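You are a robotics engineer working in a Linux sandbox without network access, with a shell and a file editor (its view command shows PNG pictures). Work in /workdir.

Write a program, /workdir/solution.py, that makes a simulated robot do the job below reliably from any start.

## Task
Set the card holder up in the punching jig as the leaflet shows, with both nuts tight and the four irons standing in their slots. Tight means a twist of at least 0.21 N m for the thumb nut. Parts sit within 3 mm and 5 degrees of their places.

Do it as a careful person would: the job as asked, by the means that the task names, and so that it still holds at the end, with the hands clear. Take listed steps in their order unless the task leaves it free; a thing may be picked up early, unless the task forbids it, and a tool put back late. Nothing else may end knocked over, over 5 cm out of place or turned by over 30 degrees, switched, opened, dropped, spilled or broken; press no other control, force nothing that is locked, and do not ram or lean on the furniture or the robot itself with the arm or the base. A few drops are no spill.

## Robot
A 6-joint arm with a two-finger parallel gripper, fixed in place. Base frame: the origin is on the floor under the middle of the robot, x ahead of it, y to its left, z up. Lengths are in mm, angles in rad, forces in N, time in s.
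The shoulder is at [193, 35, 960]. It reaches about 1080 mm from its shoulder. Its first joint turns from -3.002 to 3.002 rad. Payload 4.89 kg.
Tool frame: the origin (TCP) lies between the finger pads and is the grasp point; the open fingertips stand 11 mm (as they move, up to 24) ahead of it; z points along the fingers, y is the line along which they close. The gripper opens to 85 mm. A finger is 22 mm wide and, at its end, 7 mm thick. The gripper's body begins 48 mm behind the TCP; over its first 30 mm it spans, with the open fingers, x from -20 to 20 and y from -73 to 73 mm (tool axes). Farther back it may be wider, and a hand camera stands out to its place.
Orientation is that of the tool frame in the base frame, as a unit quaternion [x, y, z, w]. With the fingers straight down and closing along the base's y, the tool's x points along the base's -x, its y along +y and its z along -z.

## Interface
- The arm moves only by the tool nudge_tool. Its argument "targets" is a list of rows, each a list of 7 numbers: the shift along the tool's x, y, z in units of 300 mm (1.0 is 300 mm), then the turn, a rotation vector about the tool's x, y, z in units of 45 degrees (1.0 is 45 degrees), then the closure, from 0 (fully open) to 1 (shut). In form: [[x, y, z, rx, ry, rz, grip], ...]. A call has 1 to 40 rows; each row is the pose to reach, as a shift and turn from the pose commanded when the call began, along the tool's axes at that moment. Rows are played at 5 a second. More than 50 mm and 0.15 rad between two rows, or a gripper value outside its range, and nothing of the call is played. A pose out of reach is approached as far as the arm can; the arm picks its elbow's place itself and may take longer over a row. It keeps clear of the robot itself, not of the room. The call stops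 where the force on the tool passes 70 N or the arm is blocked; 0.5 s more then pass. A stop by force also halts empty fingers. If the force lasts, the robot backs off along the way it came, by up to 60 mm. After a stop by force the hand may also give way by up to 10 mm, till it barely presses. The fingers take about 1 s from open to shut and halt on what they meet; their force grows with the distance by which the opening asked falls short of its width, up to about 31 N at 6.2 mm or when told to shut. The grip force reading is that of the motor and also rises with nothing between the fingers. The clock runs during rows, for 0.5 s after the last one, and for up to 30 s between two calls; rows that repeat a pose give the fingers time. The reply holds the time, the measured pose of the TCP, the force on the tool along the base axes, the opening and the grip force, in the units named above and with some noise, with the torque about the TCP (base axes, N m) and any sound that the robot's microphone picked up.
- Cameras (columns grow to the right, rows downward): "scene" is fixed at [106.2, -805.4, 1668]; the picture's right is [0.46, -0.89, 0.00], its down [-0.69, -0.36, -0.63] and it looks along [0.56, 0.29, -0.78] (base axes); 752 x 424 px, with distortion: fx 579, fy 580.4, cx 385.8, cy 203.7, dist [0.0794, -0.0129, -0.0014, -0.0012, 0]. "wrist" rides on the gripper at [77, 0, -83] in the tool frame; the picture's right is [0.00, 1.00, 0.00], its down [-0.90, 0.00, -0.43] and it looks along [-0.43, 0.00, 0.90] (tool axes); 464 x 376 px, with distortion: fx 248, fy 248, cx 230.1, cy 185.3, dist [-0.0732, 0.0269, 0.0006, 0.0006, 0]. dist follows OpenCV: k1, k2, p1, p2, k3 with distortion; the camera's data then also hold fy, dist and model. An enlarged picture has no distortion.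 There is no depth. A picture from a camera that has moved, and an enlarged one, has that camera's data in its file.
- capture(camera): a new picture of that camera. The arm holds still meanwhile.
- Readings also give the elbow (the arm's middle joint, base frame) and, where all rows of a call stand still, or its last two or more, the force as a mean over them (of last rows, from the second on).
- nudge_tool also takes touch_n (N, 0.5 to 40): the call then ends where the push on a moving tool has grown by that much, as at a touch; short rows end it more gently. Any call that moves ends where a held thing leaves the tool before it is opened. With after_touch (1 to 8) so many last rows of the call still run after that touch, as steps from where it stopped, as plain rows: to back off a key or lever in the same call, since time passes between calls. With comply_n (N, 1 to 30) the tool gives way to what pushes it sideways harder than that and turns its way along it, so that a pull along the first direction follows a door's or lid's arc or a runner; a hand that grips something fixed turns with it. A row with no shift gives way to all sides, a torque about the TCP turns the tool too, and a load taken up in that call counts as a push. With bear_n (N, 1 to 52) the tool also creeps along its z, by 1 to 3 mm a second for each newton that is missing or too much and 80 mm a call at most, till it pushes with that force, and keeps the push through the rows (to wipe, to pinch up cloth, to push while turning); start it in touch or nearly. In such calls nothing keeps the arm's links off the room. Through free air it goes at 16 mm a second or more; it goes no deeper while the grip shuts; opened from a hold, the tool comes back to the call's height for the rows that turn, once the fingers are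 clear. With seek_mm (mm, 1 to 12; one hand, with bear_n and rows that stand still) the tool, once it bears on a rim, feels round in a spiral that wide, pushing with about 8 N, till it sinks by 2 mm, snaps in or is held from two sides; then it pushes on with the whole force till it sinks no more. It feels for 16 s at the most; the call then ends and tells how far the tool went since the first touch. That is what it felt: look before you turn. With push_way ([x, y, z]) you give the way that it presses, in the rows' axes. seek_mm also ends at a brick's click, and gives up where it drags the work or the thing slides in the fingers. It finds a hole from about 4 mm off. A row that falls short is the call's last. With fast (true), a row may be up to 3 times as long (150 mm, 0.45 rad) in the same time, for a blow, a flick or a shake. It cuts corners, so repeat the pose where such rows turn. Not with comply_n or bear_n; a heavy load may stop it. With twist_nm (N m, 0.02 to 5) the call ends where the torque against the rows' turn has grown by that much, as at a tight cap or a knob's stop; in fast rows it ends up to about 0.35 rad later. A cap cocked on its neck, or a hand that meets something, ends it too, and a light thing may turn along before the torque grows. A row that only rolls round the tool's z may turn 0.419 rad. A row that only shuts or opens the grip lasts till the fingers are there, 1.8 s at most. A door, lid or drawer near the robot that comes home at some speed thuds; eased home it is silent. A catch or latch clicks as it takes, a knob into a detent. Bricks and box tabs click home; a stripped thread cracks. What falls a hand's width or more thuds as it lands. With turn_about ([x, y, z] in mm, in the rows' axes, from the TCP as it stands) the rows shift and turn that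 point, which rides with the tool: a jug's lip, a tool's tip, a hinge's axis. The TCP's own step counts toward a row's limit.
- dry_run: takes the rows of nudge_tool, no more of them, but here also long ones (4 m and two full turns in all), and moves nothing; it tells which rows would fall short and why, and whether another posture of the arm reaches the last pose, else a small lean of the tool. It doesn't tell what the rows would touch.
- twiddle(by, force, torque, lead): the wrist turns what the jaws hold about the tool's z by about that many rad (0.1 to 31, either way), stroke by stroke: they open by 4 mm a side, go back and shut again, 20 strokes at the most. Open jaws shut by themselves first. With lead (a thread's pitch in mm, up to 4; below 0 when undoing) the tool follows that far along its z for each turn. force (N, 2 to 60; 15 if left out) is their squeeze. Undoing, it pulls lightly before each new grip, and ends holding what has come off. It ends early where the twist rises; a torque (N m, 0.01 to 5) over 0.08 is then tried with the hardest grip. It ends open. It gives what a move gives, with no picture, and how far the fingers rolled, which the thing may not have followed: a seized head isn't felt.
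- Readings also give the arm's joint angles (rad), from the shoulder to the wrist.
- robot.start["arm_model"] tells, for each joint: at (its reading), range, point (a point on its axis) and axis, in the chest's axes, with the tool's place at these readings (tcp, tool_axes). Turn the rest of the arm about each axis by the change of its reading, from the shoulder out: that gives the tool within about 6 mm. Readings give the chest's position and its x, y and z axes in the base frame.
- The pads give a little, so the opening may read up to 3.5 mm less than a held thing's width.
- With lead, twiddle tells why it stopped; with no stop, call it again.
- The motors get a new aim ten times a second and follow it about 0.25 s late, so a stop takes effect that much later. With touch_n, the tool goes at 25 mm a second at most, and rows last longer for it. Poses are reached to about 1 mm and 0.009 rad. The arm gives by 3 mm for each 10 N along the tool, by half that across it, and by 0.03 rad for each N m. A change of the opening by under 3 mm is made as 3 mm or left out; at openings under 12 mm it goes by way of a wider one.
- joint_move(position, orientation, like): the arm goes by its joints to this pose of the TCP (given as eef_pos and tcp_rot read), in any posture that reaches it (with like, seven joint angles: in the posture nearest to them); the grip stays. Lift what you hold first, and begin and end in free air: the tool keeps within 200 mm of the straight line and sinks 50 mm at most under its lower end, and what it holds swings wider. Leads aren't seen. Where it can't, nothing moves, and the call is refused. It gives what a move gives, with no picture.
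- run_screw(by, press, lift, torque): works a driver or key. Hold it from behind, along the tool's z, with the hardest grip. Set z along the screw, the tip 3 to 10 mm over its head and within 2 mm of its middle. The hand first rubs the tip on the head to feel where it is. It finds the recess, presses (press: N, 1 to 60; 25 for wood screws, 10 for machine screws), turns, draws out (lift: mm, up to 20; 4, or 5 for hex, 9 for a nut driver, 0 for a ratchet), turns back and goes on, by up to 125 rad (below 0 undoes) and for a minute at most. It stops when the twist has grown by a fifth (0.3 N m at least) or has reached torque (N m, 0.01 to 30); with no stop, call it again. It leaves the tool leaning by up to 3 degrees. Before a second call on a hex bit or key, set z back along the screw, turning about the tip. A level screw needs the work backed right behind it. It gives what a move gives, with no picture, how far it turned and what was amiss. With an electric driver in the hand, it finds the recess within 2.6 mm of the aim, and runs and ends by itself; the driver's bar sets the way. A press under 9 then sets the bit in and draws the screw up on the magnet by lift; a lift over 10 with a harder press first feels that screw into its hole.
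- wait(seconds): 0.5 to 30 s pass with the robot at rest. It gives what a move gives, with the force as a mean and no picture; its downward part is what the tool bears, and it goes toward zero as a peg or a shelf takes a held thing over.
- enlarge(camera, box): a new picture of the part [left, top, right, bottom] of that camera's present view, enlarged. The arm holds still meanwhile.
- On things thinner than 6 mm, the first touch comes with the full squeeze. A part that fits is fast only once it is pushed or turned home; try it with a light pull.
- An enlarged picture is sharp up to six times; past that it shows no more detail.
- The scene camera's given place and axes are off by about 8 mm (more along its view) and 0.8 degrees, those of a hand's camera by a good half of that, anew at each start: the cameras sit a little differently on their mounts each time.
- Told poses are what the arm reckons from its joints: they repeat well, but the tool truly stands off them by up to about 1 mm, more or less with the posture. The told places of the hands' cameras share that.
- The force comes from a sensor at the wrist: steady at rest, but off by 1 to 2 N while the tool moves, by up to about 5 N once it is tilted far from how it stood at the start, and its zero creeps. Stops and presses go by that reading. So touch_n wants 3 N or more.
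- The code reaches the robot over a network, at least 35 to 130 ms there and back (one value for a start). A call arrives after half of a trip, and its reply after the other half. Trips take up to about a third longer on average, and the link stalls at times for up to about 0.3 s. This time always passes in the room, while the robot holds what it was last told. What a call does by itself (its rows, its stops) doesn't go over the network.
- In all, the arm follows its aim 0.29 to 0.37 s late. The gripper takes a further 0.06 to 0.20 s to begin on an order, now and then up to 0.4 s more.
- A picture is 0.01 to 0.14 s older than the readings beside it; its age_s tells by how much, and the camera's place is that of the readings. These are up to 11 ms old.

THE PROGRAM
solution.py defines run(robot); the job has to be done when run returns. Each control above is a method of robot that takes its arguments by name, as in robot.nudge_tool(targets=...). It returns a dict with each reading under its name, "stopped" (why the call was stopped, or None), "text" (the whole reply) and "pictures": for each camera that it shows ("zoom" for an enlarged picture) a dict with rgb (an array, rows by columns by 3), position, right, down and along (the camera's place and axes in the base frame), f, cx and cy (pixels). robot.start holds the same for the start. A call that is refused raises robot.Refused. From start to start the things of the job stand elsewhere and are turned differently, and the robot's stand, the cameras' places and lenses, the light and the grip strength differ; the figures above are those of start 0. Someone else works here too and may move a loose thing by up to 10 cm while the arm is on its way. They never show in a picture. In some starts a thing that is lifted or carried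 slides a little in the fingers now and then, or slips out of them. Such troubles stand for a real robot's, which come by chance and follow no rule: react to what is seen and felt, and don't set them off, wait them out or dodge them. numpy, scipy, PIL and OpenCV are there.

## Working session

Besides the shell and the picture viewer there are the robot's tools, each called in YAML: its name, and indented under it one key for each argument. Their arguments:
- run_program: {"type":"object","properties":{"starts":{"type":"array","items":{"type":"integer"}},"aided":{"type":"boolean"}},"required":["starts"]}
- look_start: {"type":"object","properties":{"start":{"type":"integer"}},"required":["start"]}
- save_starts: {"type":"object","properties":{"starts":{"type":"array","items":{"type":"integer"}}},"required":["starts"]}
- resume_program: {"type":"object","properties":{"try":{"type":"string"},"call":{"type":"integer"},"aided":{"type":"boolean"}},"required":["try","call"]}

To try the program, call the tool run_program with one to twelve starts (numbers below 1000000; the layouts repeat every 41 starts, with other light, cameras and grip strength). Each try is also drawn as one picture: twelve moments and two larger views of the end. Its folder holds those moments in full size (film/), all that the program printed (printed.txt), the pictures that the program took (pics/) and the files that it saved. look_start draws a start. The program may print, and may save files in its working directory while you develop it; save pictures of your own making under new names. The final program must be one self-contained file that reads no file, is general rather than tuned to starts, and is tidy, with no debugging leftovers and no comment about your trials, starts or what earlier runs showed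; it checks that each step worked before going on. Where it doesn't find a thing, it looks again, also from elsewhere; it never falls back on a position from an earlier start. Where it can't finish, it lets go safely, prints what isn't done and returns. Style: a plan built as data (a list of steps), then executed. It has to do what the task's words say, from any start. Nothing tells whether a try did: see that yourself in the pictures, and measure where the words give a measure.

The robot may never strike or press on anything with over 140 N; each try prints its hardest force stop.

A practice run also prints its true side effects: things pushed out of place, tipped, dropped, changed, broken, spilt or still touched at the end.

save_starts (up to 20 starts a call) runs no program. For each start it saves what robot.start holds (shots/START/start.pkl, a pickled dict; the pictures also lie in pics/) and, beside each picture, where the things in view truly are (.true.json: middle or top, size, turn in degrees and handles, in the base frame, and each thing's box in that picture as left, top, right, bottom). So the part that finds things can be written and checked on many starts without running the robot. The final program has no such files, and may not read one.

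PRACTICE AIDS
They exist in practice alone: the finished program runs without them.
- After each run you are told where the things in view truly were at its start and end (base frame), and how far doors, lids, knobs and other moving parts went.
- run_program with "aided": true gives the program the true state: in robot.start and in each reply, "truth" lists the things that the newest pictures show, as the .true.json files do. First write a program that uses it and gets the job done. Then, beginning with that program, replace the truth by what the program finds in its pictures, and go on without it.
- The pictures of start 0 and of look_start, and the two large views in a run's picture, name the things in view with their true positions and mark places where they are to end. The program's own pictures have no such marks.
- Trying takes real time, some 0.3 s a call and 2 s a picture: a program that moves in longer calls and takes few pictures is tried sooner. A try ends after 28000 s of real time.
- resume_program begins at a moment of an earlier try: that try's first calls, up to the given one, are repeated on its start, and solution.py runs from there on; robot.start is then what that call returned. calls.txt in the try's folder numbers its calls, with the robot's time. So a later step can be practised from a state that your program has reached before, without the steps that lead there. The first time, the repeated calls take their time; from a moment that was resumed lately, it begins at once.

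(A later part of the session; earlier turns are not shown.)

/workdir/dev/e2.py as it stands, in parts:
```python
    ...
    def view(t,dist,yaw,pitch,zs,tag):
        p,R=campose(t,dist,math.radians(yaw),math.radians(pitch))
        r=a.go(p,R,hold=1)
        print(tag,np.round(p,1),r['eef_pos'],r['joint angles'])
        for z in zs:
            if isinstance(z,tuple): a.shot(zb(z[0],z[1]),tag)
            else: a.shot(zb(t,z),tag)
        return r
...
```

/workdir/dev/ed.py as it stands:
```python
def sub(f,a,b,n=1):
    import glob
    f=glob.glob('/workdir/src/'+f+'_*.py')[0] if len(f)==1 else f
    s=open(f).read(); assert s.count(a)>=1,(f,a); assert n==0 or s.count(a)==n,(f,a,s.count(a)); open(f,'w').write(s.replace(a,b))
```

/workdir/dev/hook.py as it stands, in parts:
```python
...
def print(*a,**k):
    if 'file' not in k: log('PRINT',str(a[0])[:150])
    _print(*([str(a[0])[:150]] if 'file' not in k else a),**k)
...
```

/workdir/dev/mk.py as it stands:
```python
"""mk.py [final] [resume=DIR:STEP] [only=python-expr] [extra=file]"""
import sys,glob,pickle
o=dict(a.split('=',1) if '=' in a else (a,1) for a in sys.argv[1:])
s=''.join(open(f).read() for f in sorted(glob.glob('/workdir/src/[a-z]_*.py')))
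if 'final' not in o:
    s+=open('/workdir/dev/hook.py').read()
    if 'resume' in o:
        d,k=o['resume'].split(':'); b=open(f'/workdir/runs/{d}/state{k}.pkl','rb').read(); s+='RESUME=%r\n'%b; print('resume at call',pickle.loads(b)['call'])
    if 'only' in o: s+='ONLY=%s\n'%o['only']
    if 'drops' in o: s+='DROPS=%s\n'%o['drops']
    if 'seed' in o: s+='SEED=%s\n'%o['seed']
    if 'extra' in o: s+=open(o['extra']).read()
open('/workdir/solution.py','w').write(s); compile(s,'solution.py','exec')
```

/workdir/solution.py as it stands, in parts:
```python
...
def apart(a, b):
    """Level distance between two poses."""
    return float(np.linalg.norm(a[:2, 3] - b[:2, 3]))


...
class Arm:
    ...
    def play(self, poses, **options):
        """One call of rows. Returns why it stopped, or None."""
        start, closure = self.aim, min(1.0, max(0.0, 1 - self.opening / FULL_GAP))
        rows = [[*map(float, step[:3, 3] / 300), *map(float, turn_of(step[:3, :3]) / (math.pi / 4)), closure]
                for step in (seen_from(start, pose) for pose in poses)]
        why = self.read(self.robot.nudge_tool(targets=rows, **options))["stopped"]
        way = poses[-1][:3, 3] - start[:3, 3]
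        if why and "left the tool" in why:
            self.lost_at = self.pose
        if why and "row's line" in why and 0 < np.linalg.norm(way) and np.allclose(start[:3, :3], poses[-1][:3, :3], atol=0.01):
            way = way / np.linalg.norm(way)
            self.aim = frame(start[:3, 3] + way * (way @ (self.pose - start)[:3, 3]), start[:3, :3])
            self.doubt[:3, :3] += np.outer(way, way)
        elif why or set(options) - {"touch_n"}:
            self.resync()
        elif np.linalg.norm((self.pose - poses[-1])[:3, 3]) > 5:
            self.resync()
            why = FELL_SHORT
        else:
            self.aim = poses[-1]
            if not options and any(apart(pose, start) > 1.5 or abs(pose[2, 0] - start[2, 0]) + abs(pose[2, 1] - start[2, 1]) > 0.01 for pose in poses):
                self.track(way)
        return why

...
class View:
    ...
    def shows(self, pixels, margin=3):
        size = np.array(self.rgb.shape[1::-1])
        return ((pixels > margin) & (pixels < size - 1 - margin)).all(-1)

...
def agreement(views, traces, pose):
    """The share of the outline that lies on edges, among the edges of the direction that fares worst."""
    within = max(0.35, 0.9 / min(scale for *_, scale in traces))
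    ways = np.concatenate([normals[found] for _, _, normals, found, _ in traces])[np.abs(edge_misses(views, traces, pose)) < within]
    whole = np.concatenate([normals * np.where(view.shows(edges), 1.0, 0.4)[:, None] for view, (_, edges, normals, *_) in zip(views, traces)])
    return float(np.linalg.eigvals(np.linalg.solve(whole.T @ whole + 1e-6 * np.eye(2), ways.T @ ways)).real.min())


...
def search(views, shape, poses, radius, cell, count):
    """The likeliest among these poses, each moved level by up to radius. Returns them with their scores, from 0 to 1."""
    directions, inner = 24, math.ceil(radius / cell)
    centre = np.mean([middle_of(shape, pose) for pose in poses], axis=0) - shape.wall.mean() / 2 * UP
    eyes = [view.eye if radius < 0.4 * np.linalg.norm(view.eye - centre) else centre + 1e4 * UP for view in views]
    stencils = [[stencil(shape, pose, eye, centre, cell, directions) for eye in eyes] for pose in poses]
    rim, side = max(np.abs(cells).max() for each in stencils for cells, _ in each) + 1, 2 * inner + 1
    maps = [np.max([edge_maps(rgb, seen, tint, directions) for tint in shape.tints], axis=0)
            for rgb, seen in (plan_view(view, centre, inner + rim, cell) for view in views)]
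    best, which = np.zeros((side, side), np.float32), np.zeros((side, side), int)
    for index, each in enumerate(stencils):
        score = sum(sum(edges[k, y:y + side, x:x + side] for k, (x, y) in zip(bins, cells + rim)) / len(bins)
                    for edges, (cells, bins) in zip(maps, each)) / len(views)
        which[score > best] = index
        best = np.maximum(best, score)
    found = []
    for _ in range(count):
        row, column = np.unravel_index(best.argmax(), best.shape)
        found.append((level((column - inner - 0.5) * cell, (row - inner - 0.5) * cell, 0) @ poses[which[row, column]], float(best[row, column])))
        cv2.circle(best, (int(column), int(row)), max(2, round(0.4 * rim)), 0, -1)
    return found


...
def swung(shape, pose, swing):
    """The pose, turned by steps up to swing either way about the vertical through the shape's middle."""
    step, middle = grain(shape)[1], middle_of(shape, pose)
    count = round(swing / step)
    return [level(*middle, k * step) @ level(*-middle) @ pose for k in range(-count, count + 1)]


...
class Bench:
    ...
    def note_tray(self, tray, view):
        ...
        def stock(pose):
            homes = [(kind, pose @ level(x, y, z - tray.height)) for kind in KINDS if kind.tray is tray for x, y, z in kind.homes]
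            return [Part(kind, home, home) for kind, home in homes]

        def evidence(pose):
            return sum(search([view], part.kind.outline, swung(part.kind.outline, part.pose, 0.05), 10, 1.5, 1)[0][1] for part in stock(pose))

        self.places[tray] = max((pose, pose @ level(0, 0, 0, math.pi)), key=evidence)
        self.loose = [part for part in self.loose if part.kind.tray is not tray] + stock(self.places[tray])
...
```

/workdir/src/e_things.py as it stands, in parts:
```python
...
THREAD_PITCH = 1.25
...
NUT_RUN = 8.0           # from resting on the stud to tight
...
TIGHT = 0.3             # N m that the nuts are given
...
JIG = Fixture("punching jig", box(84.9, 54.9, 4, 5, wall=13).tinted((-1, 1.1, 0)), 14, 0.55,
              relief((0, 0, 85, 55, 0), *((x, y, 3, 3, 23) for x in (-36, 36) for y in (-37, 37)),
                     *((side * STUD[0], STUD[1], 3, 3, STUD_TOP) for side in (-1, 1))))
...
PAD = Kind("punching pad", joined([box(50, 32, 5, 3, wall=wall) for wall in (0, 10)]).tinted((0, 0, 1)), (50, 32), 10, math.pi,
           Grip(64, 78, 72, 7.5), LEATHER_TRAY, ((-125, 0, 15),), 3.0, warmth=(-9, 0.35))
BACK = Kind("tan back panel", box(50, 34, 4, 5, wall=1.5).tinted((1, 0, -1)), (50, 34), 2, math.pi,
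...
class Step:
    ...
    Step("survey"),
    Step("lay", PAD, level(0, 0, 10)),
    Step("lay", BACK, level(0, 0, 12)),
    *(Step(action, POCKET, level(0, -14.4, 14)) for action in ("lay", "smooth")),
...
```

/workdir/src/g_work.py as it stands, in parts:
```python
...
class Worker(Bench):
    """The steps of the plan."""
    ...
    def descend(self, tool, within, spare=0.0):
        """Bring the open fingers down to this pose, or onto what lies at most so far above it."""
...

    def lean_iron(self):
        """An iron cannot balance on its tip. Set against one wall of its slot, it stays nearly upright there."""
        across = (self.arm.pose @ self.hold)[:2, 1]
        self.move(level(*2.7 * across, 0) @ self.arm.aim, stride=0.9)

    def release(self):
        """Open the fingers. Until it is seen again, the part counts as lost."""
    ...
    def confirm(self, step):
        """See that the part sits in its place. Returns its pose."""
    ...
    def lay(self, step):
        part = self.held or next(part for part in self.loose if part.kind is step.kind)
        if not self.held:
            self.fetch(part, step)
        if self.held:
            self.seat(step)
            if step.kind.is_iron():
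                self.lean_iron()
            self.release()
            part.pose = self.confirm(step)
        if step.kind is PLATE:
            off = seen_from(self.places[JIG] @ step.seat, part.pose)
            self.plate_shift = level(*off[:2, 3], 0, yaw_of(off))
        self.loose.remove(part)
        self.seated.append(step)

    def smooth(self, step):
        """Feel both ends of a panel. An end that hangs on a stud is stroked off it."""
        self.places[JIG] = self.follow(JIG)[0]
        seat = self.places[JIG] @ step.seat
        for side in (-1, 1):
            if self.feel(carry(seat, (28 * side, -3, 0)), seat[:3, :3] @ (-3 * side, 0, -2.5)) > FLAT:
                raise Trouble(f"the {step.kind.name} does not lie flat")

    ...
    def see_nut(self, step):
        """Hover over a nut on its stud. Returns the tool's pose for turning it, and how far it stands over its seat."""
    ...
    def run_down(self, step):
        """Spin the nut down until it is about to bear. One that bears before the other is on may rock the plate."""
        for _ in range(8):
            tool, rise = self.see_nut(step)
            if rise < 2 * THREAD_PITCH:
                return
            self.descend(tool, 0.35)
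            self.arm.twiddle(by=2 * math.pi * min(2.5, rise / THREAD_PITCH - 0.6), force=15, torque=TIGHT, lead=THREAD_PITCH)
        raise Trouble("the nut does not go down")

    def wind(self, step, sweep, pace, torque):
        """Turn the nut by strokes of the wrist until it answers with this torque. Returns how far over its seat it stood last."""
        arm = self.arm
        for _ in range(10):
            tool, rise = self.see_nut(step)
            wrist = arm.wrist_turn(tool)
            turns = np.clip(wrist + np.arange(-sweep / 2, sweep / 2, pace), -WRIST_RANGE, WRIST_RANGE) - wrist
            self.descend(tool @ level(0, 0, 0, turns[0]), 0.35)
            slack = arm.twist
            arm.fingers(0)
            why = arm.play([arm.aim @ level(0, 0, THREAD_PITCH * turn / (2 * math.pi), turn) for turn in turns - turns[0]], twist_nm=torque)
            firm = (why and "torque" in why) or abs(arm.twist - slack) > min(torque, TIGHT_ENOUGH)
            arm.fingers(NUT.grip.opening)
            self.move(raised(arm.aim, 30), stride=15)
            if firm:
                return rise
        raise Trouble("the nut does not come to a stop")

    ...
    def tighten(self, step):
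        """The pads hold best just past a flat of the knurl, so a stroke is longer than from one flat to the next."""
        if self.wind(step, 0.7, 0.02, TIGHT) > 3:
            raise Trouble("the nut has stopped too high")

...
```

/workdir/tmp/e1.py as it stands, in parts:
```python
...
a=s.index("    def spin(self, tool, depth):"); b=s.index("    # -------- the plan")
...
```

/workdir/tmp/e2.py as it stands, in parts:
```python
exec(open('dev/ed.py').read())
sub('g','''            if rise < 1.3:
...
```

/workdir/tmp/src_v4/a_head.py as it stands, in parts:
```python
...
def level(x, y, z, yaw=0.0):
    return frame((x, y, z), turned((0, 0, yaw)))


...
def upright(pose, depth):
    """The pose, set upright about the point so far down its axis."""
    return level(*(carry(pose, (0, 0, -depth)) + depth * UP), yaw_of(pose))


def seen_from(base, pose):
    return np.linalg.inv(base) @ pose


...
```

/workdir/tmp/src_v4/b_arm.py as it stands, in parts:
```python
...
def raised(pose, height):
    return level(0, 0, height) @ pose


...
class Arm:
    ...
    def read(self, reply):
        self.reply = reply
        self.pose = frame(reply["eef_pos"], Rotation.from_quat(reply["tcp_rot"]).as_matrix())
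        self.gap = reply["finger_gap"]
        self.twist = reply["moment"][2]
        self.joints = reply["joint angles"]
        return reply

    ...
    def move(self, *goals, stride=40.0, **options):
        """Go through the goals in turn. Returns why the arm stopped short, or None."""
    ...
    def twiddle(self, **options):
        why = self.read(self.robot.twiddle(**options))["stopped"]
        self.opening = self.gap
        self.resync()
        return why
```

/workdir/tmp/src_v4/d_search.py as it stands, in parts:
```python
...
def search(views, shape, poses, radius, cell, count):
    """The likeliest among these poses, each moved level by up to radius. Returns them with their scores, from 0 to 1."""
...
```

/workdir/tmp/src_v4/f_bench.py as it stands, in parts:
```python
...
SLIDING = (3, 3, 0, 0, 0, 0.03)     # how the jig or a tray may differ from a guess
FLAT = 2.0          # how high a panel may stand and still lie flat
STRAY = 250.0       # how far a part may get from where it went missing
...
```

```bash
cd /workdir && python3 - <<'EOF'
import glob,re,numpy as np
R=[]
for f in sorted(glob.glob('runs/03[69]_*/log.txt')+glob.glob('runs/046_*/log.txt')):
    L=open(f).read().split('\n')
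    for i,l in enumerate(L):
        m=re.search(r' lean \[(\S+), (\S+), (\S+)\]',l)
        if m:
            p=[x for x in L[i+1:i+4] if 'placed' in x]
            if not p: print(f,L[i+1][:100]); continue
            q=re.search(r'placed \[(\S+) (\S+) (\S+) y(\S+) t(\S+)\].* t(\d+)$',p[0])
            R.append((float(m[3]),np.hypot(float(m[1]),float(m[2])),abs(float(q[2])),float(q[5]),int(q[6])))
R=np.array(R); print(len(R))
for lo,hi in((-5,2),(2,3),(3,4),(4,5),(5,9)):
    S=R[(R[:,0]>=lo)&(R[:,0]<hi)]; print(lo,hi,len(S),'top',np.round(np.percentile(S[:,2],[0,50,90,100]),1),'true tilt',np.bincount(S[:,4].astype(int)), 'side force',np.round(S[:,1].mean(),1))
EOF
for s in 1 2 3 5; do echo step $s; for f in runs/03[0-9]_*/log.txt runs/046_*/log.txt; do sed -n "/STEP $s /,/STEP $((s+1)) /p" $f | grep -o "insert short [-0-9.]*" | awk '{printf "%s ",$3}'; echo -n "| "; done | sed 's/| [| ]*/| /g' | cut -c1-900; echo; done
```

```text
64
-5 2 44 top [1.3 2.3 3.2 3.7] true tilt [ 0 36  8] side force 3.3
2 3 1 top [1.4 1.4 1.4 1.4] true tilt [0 1] side force 1.4
3 4 8 top [0.7 1.4 2.9 3.8] true tilt [0 7 1] side force 2.5
4 5 5 top [1.6 1.6 2.2 2.4] true tilt [0 5] side force 3.2
5 9 6 top [0.8 1.6 3.6 4.6] true tilt [0 5 0 1] side force 3.8
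step 1
0.4 | 0.1 | 0.0 | 0.5 | 0.4 | 0.3 | 0.5 | 0.6 | -0.2 | 0.7 | -0.0 | 0.2 | -0.1 | 5.4 1.2 | 0.2 | 0.2 | 0.1 | 6.2 0.4 | 0.3 | 0.0 | 0.8 | 1.5 | -0.0 | 0.2 | 0.3 | 0.7 | 0.1 | -0.1 | 0.5 | 0.2 | 2.6 | 0.4 | 0.3 | 0.5 | 4.1 4.2 35.4 3.9 3.7 3.6 36.5 4.2 36.9 39.6 3.8 3.6 35.0 3.0 6.8 8.1 36.7 | 0.4 | -0.1 | 0.4 | 0.8 | 0.6 | 0.2 | -0.1 | 

step 2
0.8 | 0.8 | 0.1 | 0.8 | 0.8 | 0.9 | 0.8 | 0.3 | 0.1 | 1.1 | 0.2 | 0.5 | 0.6 | 0.1 | 0.8 | 0.2 | 0.3 | 0.8 | 0.3 | 0.4 | 0.8 | 0.8 | 0.3 | 4.4 10.6 0.8 | 0.4 | 0.5 | 0.2 | 0.7 | 0.7 | 0.4 | 0.1 | 0.8 | 0.2 | 9.3 4.1 3.1 9.0 -0.3 | 1.1 | 0.5 | 4.2 -0.1 | -0.0 | 0.4 | 0.3 | 0.3 | 0.6 | 

step 3
6.8 2.3 | 2.4 | 2.2 | 2.5 | 2.2 | 3.3 | 6.2 1.6 | 1.4 | 0.3 | 22.5 2.1 | 2.9 | 3.5 | 2.7 | 1.7 | 3.1 | 2.1 | 2.3 | 2.1 | 2.3 | 6.9 3.1 | 6.8 3.1 | 2.9 | 2.7 | 2.6 | 1.9 | 2.7 | 6.6 3.0 | 2.3 | 2.9 | 1.7 | 2.4 | 7.3 2.7 | 2.3 | 1.8 | 1.7 | 2.0 | 2.6 | 2.7 | 6.8 2.2 | 1.7 | 2.4 | 

step 5
0.8 -0.6 -1.2 -1.3 | -0.5 -0.6 | 1.4 -1.0 -0.7 -0.3 | -0.2 26.1 26.0 25.9 26.6 26.0 26.3 25.8 26.4 0.8 | -0.9 0.5 | -0.8 1.9 -1.8 | -0.1 | 0.4 | 19.3 -0.3 | -0.2 | 0.2 | 0.6 | 0.1 | -0.1 | 0.1 | -0.2 | -0.0 | 0.1 | -0.0 | -0.2 | 0.1 | -0.2 | -0.6 | 0.1 | -0.3 | -0.1 | 0.2 | 0.2 | -0.1 | 0.6 | 0.2 | 
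```

```bash
cd /workdir && for f in runs/03[0-9]_*/log.txt; do if sed -n "/STEP 1 /,/STEP 2 /p" $f | grep -q "insert short [56]\."; then echo $f; sed -n "/STEP 1 /,/STEP 2 /p" $f | cut -c1-170; fi; done
```

```text
runs/032_start44/log.txt
 32   48s STEP 1 lay the punching pad (real 36s)
 37   54s  glance leather tray 0.07 [-9.5 20.1 0.0 y-5.4 t0.0]
 40   59s  NOT FOUND [640.0 61.7 764.9 y-81.1 t0.0] 1.00 T[1.  1.3 0.1] y2 t0
 43   63s  found [641.4 62.3 765.0 y-79.0 t0.0] 0.96 T[-0.4  0.7  0. ] y0 t0
 48   72s    STOP nudge_tool stopped in row 5: the held thing left the tool; the commanded pose is  [641.4, 61.7, 831.1]
 48   72s PRINT lay the punching pad: the arm stopped: stopped in row 5: the held thing left the tool; the commanded pose is now the measured one
 56   83s  study [641.4 62.3 765.0 y-79.0 t0.0] -> OK [645.5 65.0 765.7 y-77.5 t3.7] 0.62 T[ 0.2 -0.1 -0.8] y0 t0
 56   83s  grasp unease 0.7 lean 0.06 wrist 1.2
 59   88s  found [646.6 64.9 765.1 y-77.5 t3.7] 0.51 T[-0.9  0.  -0.1] y0 t0
 70  105s  held  steady[-0.6 -0.0 0.0 y0.2 t2.5]0.71 slid[-0.2 -0.3 0.1 y0.1 t0.7]0.30 gap 63.9 T[ 0.5 -0.3 -2.5] y0 t3
 76  118s  insert short 5.4 [0.2 0.1] [0.5, 0.3, 0.7]
 81  123s  held  steady[0.2 0.3 0.4 y0.1 t1.0]0.74 slid[0.2 0.3 0.5 y0.1 t1.1]0.74 gap 63.9 T[ 0.6 -0.7 -1.1] y0 t1
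 84  132s  insert short 1.2 [-0.3 -0. ] [-1.0, 0.7, 2.2]
 87  135s  placed [-0.2 0.2 0.6 y0.2 t0.0] 0.92 T[0.5 0.1 0.1] y0 t0
 87  135s PRINT BELIEF SHIFT 67 1.6 0.12
 87  135s STEP 2 lay the tan back panel (real 110s)
runs/032_start57/log.txt
 36   60s STEP 1 lay the punching pad (real 46s)
 41   66s  glance leather tray 0.11 [8.8 32.1 0.0 y-8.5 t0.0]
 44   72s  NOT FOUND [305.2 591.7 764.7 y-44.7 t0.0] 1.00 T[-0.2  1.3  0.3] y2 t0
 47   77s  found [305.4 593.5 764.7 y-42.7 t0.0] 1.00 T[-0.4 -0.5  0.3] y-0 t0
 56   94s  glance punching jig 0.30 [-0.2 -0.4 0.0 y0.0 t0.0]
 57   94s  held  steady[0.7 0.1 0.4 y0.4 t0.2]0.85 slid[0.3 0.1 0.6 y0.4 t0.3]0.53 gap 64.0 T[-0.5 -0.3  0.2] y-0 t0
 65  110s  insert short 6.2 [-0.2  0.1] [-0.3, -0.7, -0.2]
 69  115s  glance punching jig 0.31 [-0.2 -0.2 0.0 y0.1 t0.0]
 70  115s  held  steady[-0.3 0.3 0.2 y-0.0 t0.2]0.89 slid[-0.1 0.3 0.1 y-0.0 t0.3]0.85 gap 64.0 T[-0.5  0.   0.3] y0 t0
 82  133s   settle 10 [-0.2   0.15]
 83  140s  insert short 0.4 [ 0.1 -0.3] [-0.1, 0.5, 3.0]
 86  143s  placed [0.5 -0.3 0.3 y0.3 t0.0] 0.90 T[-0.5 -0.6  0.3] y-0 t0
 86  143s PRINT BELIEF SHIFT 60 3.4 0.12
 86  143s STEP 2 lay the tan back panel (real 117s)
```

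```bash
cd /workdir && cat > tmp/e3.py <<'EOF'
exec(open('dev/ed.py').read())
sub('e','((-125, 0, 15),), 3.0,','((-125, 0, 15),), 7.0,')
sub('e','''    Step("lay", PAD, level(0, 0, 10)),
''','''    *(Step(action, PAD, level(0, 0, 10)) for action in ("lay", "smooth")),
''')
sub('g','''    def lean_iron(self):
        """An iron cannot balance on its tip. Set against one wall of its slot, it stays nearly upright there."""
        across = (self.arm.pose @ self.hold)[:2, 1]
        self.move(level(*2.7 * across, 0) @ self.arm.aim, stride=0.9)
''','''    def lean_iron(self, step):
        """An iron cannot balance on its tip. Set against the wall of its slot that is nearer to its place, it stays nearly upright."""
        across = (self.arm.pose @ self.hold)[:2, 1]
        slot_off = (self.places[JIG] @ (self.plate_shift @ step.seat - step.seat))[:2, 3]
        self.move(level(*math.copysign(2.7, -slot_off @ across) * across, 0) @ self.arm.aim, stride=0.9)
''')
sub('g','self.lean_iron()','self.lean_iron(step)')
sub('g','''            if rise < 2 * THREAD_PITCH:
                return
            self.descend(tool, 0.35)
            self.arm.twiddle(by=2 * math.pi * min(2.5, rise / THREAD_PITCH - 0.6), force=15, torque=TIGHT, lead=THREAD_PITCH)''',
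'''            if rise < 2 * THREAD_PITCH or (why and "twist" in why and rise < NUT_RUN / 2):
                return
            self.descend(tool, 0.35)
            why = self.arm.twiddle(by=2 * math.pi * min(2.5, rise / THREAD_PITCH - 0.6), force=15, torque=TIGHT, lead=THREAD_PITCH)''')
sub('g','''may rock the plate."""
''','''may rock the plate."""
        why = None
''')
sub('g','''        for _ in range(10):
            tool, rise = self.see_nut(step)
            wrist''','''        for _ in range(16):
            tool, rise = self.see_nut(step)
            wrist''')
sub('g','TIGHT) > 3:','TIGHT) > NUT_RUN / 2:')
sub('g','"""Feel both ends of a panel. An end','"""Feel both ends of a flat part. An end')
sub('f','# how high a panel may stand and still lie flat','# how high a flat part may stand and still count as lying')
EOF
python3 tmp/e3.py && cat > tmp/x_pad.py <<'EOF'

def _lay(self, step):
    part = next(p for p in self.loose if p.kind is step.kind); self.loose.remove(part)
    self.held = part; self.hold = seen_from(self.arm.pose, raised(self.places[JIG]@step.seat, 6.2)); self.arm.opening=0
    self.release(); part.pose=self.confirm(step); self.loose.remove(part); self.seated.append(step)
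Worker.lay=_lay
EOF
python3 dev/mk.py resume=032_start57:1 only='[1,2]' extra=tmp/x_pad.py; sed -n 63,68p runs/032_start57/calls.txt
```

```text
resume at call 36
63 103.0 s nudge_tool
64 104.5 s nudge_tool
65 110.1 s nudge_tool
66 112.6 s nudge_tool
67 113.8 s nudge_tool
68 114.9 s nudge_tool
```

resume_program:
  try: "032_start57"
  call: 65
  aided: true

```text
start 57: the program ran to its end; ended at 139 s after 17 calls; force stops 0; side effects: none; picture: runs/047_start57/film.png
truly, at the start (base frame, mm): punching jig middle [693.0, 325.0, 775.0], turned -45.0 degrees; punching pad middle [305.0, 593.0, 760.0], turned -43.0 degrees; tan back panel middle [394.0, 505.0, 764.0], turned -47.0 degrees; brown pocket panel middle [482.0, 417.0, 764.0], turned -42.0 degrees; clear guide plate middle [798.0, 140.0, 779.0], turned -48.0 degrees; fibre washer middle [712.0, 124.0, 765.0], turned -48.0 degrees; fibre washer middle [746.0, 86.0, 765.0], turned -48.0 degrees; narrow stitching iron middle [836.0, -21.0, 807.0], turned -48.0 degrees; narrow stitching iron middle [776.0, 46.0, 807.0], turned -48.0 degrees; wide stitching iron middle [866.0, -54.0, 807.0], turned -48.0 degrees; wide stitching iron middle [806.0, 13.0, 807.0], turned -48.0 degrees; thumb nut middle [882.0, 54.0, 770.0], turned -48.0 degrees; thumb nut middle [922.0, 9.0, 770.0], turned -48.0 degrees; leather tray middle [394.0, 505.0, 756.0], turned -45.0 degrees
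truly, at the end (base frame, mm): punching jig middle [693.0, 325.0, 775.0], turned -45.0 degrees; punching pad middle [693.0, 326.0, 769.0], turned 135.0 degrees; tan back panel middle [394.0, 505.0, 764.0], turned -47.0 degrees; brown pocket panel middle [482.0, 417.0, 764.0], turned -42.0 degrees; clear guide plate middle [798.0, 140.0, 779.0], turned -48.0 degrees; fibre washer middle [712.0, 124.0, 765.0], turned -48.0 degrees; fibre washer middle [746.0, 86.0, 765.0], turned -48.0 degrees; narrow stitching iron middle [836.0, -21.0, 807.0], turned -48.0 degrees; narrow stitching iron middle [776.0, 46.0, 807.0], turned -48.0 degrees; wide stitching iron middle [866.0, -54.0, 807.0], turned -48.0 degrees; wide stitching iron middle [806.0, 13.0, 807.0], turned -48.0 degrees; thumb nut middle [882.0, 54.0, 770.0], turned -48.0 degrees; thumb nut middle [922.0, 9.0, 770.0], turned -48.0 degrees; iron tray middle [823.0, 68.0, 765.0], turned -48.0 degrees; tape backing scrap middle [947.0, 450.0, 750.0], its own corners [[934.0, 440.0, 750.0], [941.0, 435.0, 750.0], [958.0, 459.0, 750.0], [952.0, 462.0, 750.0]], 100% lying open; pencil middle [963.0, 485.0, 754.0], turned -131.0 degrees
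```

```bash
cd /workdir && cat runs/047_start57/log.txt | cut -c1-150
```

```text
 36    0s STEP 1 lay the punching pad (real 69s)
 39  113s  placed [-0.2 -0.3 0.0 y0.3 t0.0] 0.86 T[-0.8  0.4  0.3] y-0 t0
 39  113s STEP 2 smooth the punching pad (real 71s)
 46  126s  feel 0.1
 52  136s  feel -0.1
 53  139s END real 88s
```

```bash
cd /workdir && python3 dev/mk.py final && python3 - <<'EOF'
import ast,re,collections
s=open('solution.py').read(); t=ast.parse(s)
names=collections.Counter(re.findall(r'[A-Za-z_]\w*',s))
defs=set()
for n in ast.walk(t):
    if isinstance(n,(ast.FunctionDef,ast.ClassDef)): defs.add(n.name)
    if isinstance(n,ast.Name) and isinstance(n.ctx,ast.Store): defs.add(n.id)
    if isinstance(n,ast.Attribute) and isinstance(n.ctx,ast.Store): defs.add(n.attr)
    if isinstance(n,ast.alias): defs.add(n.asname or n.name)
print('used once:',[d for d in defs if names[d]<2])
for f in ast.walk(t):
    if isinstance(f,ast.FunctionDef):
        st={n.id for n in ast.walk(f) if isinstance(n,ast.Name) and isinstance(n.ctx,ast.Store)}|{a.arg for a in f.args.args}
        ld={n.id for n in ast.walk(f) if isinstance(n,ast.Name) and isinstance(n.ctx,ast.Load)}
        u=st-ld-{'_','self'}
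        if u: print(f.name,u)
L=s.split('\n'); print(len(L),'lines; lengths >130:',sum(len(l)>130 for l in L),'>140:',sum(len(l)>140 for l in L),'max',max(map(len,L)))
for i,l in enumerate(L,1):
    if len(l)>140: print(i,len(l),l.strip()[:90])
print([l for l in L if 'print(' in l or 'open(' in l or 'truth' in l])
EOF
grep -n "#" solution.py | grep -v -- "# ----" | cut -c1-170
```

```text
used once: ['__str__']
1558 lines; lengths >130: 23 >140: 4 max 151
218 151 if not options and any(apart(pose, start) > 1.5 or abs(pose[2, 0] - start[2, 0]) + abs(pos
448 142 whole = np.concatenate([normals * np.where(view.shows(edges), 1.0, 0.4)[:, None] for view,
538 145 found.append((level((column - inner - 0.5) * cell, (row - inner - 0.5) * cell, 0) @ poses[
1005 142 return sum(search([view], part.kind.outline, swung(part.kind.outline, part.pose, 0.05), 10
['                print(f"{step}: {trouble}")', '            print("Not done: " + "; ".join(map(str, PLAN[index:])))']
89:CAMERA_PLACE = (77, 0, -83)     # in the tool's frame
307:    along: np.ndarray       # the edge's direction
308:    outward: np.ndarray     # away from the part
309:    wall: np.ndarray        # height of the wall below, whose foot is the edge seen from outside
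310:    tints: np.ndarray = None    # mixes of log colours, one of which falls across the edge
583:NUT_RUN = 8.0           # from resting on the stud to tight
584:STEEP = 0.55            # a lean of the hand beyond this is for parts that have fallen over
585:SNUG = 0.12             # N m at which a nut bears
586:TIGHT = 0.3             # N m that the nuts are given
587:TIGHT_ENOUGH = 0.245    # N m that will do where the fingers slip first; 0.21 is asked
611:    score: float        # the least that a true sighting gets
618:    opening: float      # on the way in
619:    release: float      # on letting go
620:    depth: float        # of the fingertips under the top face
622:    offset: float = 0.0     # along the part's y
623:    turn: float = 0.0       # of the hand from the part's x
630:    half: tuple         # half its length and width
632:    period: float       # the turn after which it is the same again; 0 if it is round
635:    homes: tuple        # where the tray keeps it: x and y, and its top's height over the bench
636:    slack: float        # how far over its seat it may be let go
637:    guide: float = STUD_TOP     # the top of what guides it to its seat
638:    front: Outline = None       # what the hand camera sees of it in the fingers
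639:    crest: np.ndarray = None    # its highest points
640:    body: Solid = None          # all of it, if it can fall over
641:    falls: tuple = ()           # the tilts and rolls at which it then lies
642:    neck: float = 0.0           # how far under its top it is then gripped
643:    sway: float = 0.0           # how far it may lean where it stands
644:    play: tuple = (2.5, 0.07)   # how far it may seem shifted and turned from its seat
645:    sure: float = 0.4           # the least agreement at which it counts as seen
646:    warmth: tuple = (-9, 9)     # the range of its log ratio of red to blue
743:# The leaflet leans back behind the iron tray; these points, in that tray's frame, cover it with some room to spare.
788:    home: np.ndarray                # its place in the tray
789:    pose: np.ndarray                # where it was last seen or let go
790:    astray: bool = False            # it lies elsewhere than at home
791:    lost_near: np.ndarray = None    # where it went missing, as long as it has to be looked for
792:    blocked: tuple = ()             # poses of the tool that the fingers could not get down to
814:    seat: np.ndarray = None     # in the jig's frame
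844:SEEN = 0.3          # the least agreement at which an outline counts as seen
845:SLIDING = (3, 3, 0, 0, 0, 0.03)     # how the jig or a tray may differ from a guess
846:FLAT = 2.0          # how high a flat part may stand and still count as lying
847:STRAY = 250.0       # how far a part may get from where it went missing
872:        self.plate_shift = None                 # from its seat, once it lies there
873:        self.held, self.hold = None, None       # the part in the fingers, and its pose in the tool's frame
1174:# Attempts to seat a part: the push, and how far the aim is shifted ahead of the camera and aside.
```

```bash
cd /workdir && cat > tmp/e4.py <<'EOF'
exec(open('dev/ed.py').read())
sub('b','''            if not options and any(apart(pose, start) > 1.5 or abs(pose[2, 0] - start[2, 0]) + abs(pose[2, 1] - start[2, 1]) > 0.01 for pose in poses):
''','''            if not options and any(apart(pose, start) > 1.5 or np.abs((pose - start)[2, :2]).sum() > 0.01 for pose in poses):
''')
sub('c','''    whole = np.concatenate([normals * np.where(view.shows(edges), 1.0, 0.4)[:, None] for view, (_, edges, normals, *_) in zip(views, traces)])
''','''    whole = np.concatenate([normals * np.where(view.shows(edges), 1.0, 0.4)[:, None]
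                            for view, (_, edges, normals, *_) in zip(views, traces)])
''')
sub('d','''        found.append((level((column - inner - 0.5) * cell, (row - inner - 0.5) * cell, 0) @ poses[which[row, column]], float(best[row, column])))
''','''        shift = level((column - inner - 0.5) * cell, (row - inner - 0.5) * cell, 0)
        found.append((shift @ poses[which[row, column]], float(best[row, column])))
''')
sub('f','''            return sum(search([view], part.kind.outline, swung(part.kind.outline, part.pose, 0.05), 10, 1.5, 1)[0][1] for part in stock(pose))
''','''            return sum(search([view], part.kind.outline, swung(part.kind.outline, part.pose, 0.05), 10, 1.5, 1)[0][1]
                       for part in stock(pose))
''')
EOF
python3 tmp/e4.py && python3 dev/mk.py final && mkdir -p tmp/src_v5 && cp src/*.py tmp/src_v5/ && cp solution.py tmp/solution_v5.py && tail -12 solution.py
```

```text
                self.put_away()
        with suppress(self.robot.Refused):
            arm.move(at_height(arm.aim, max(arm.aim[2, 3], min(self.table + 250, arm.ceiling(arm.aim)))), stride=20)


def run(robot):
    worker = Worker(robot)
    for index, step in enumerate(PLAN):
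        if not worker.perform(step):
            print("Not done: " + "; ".join(map(str, PLAN[index:])))
            break
    worker.withdraw()
```

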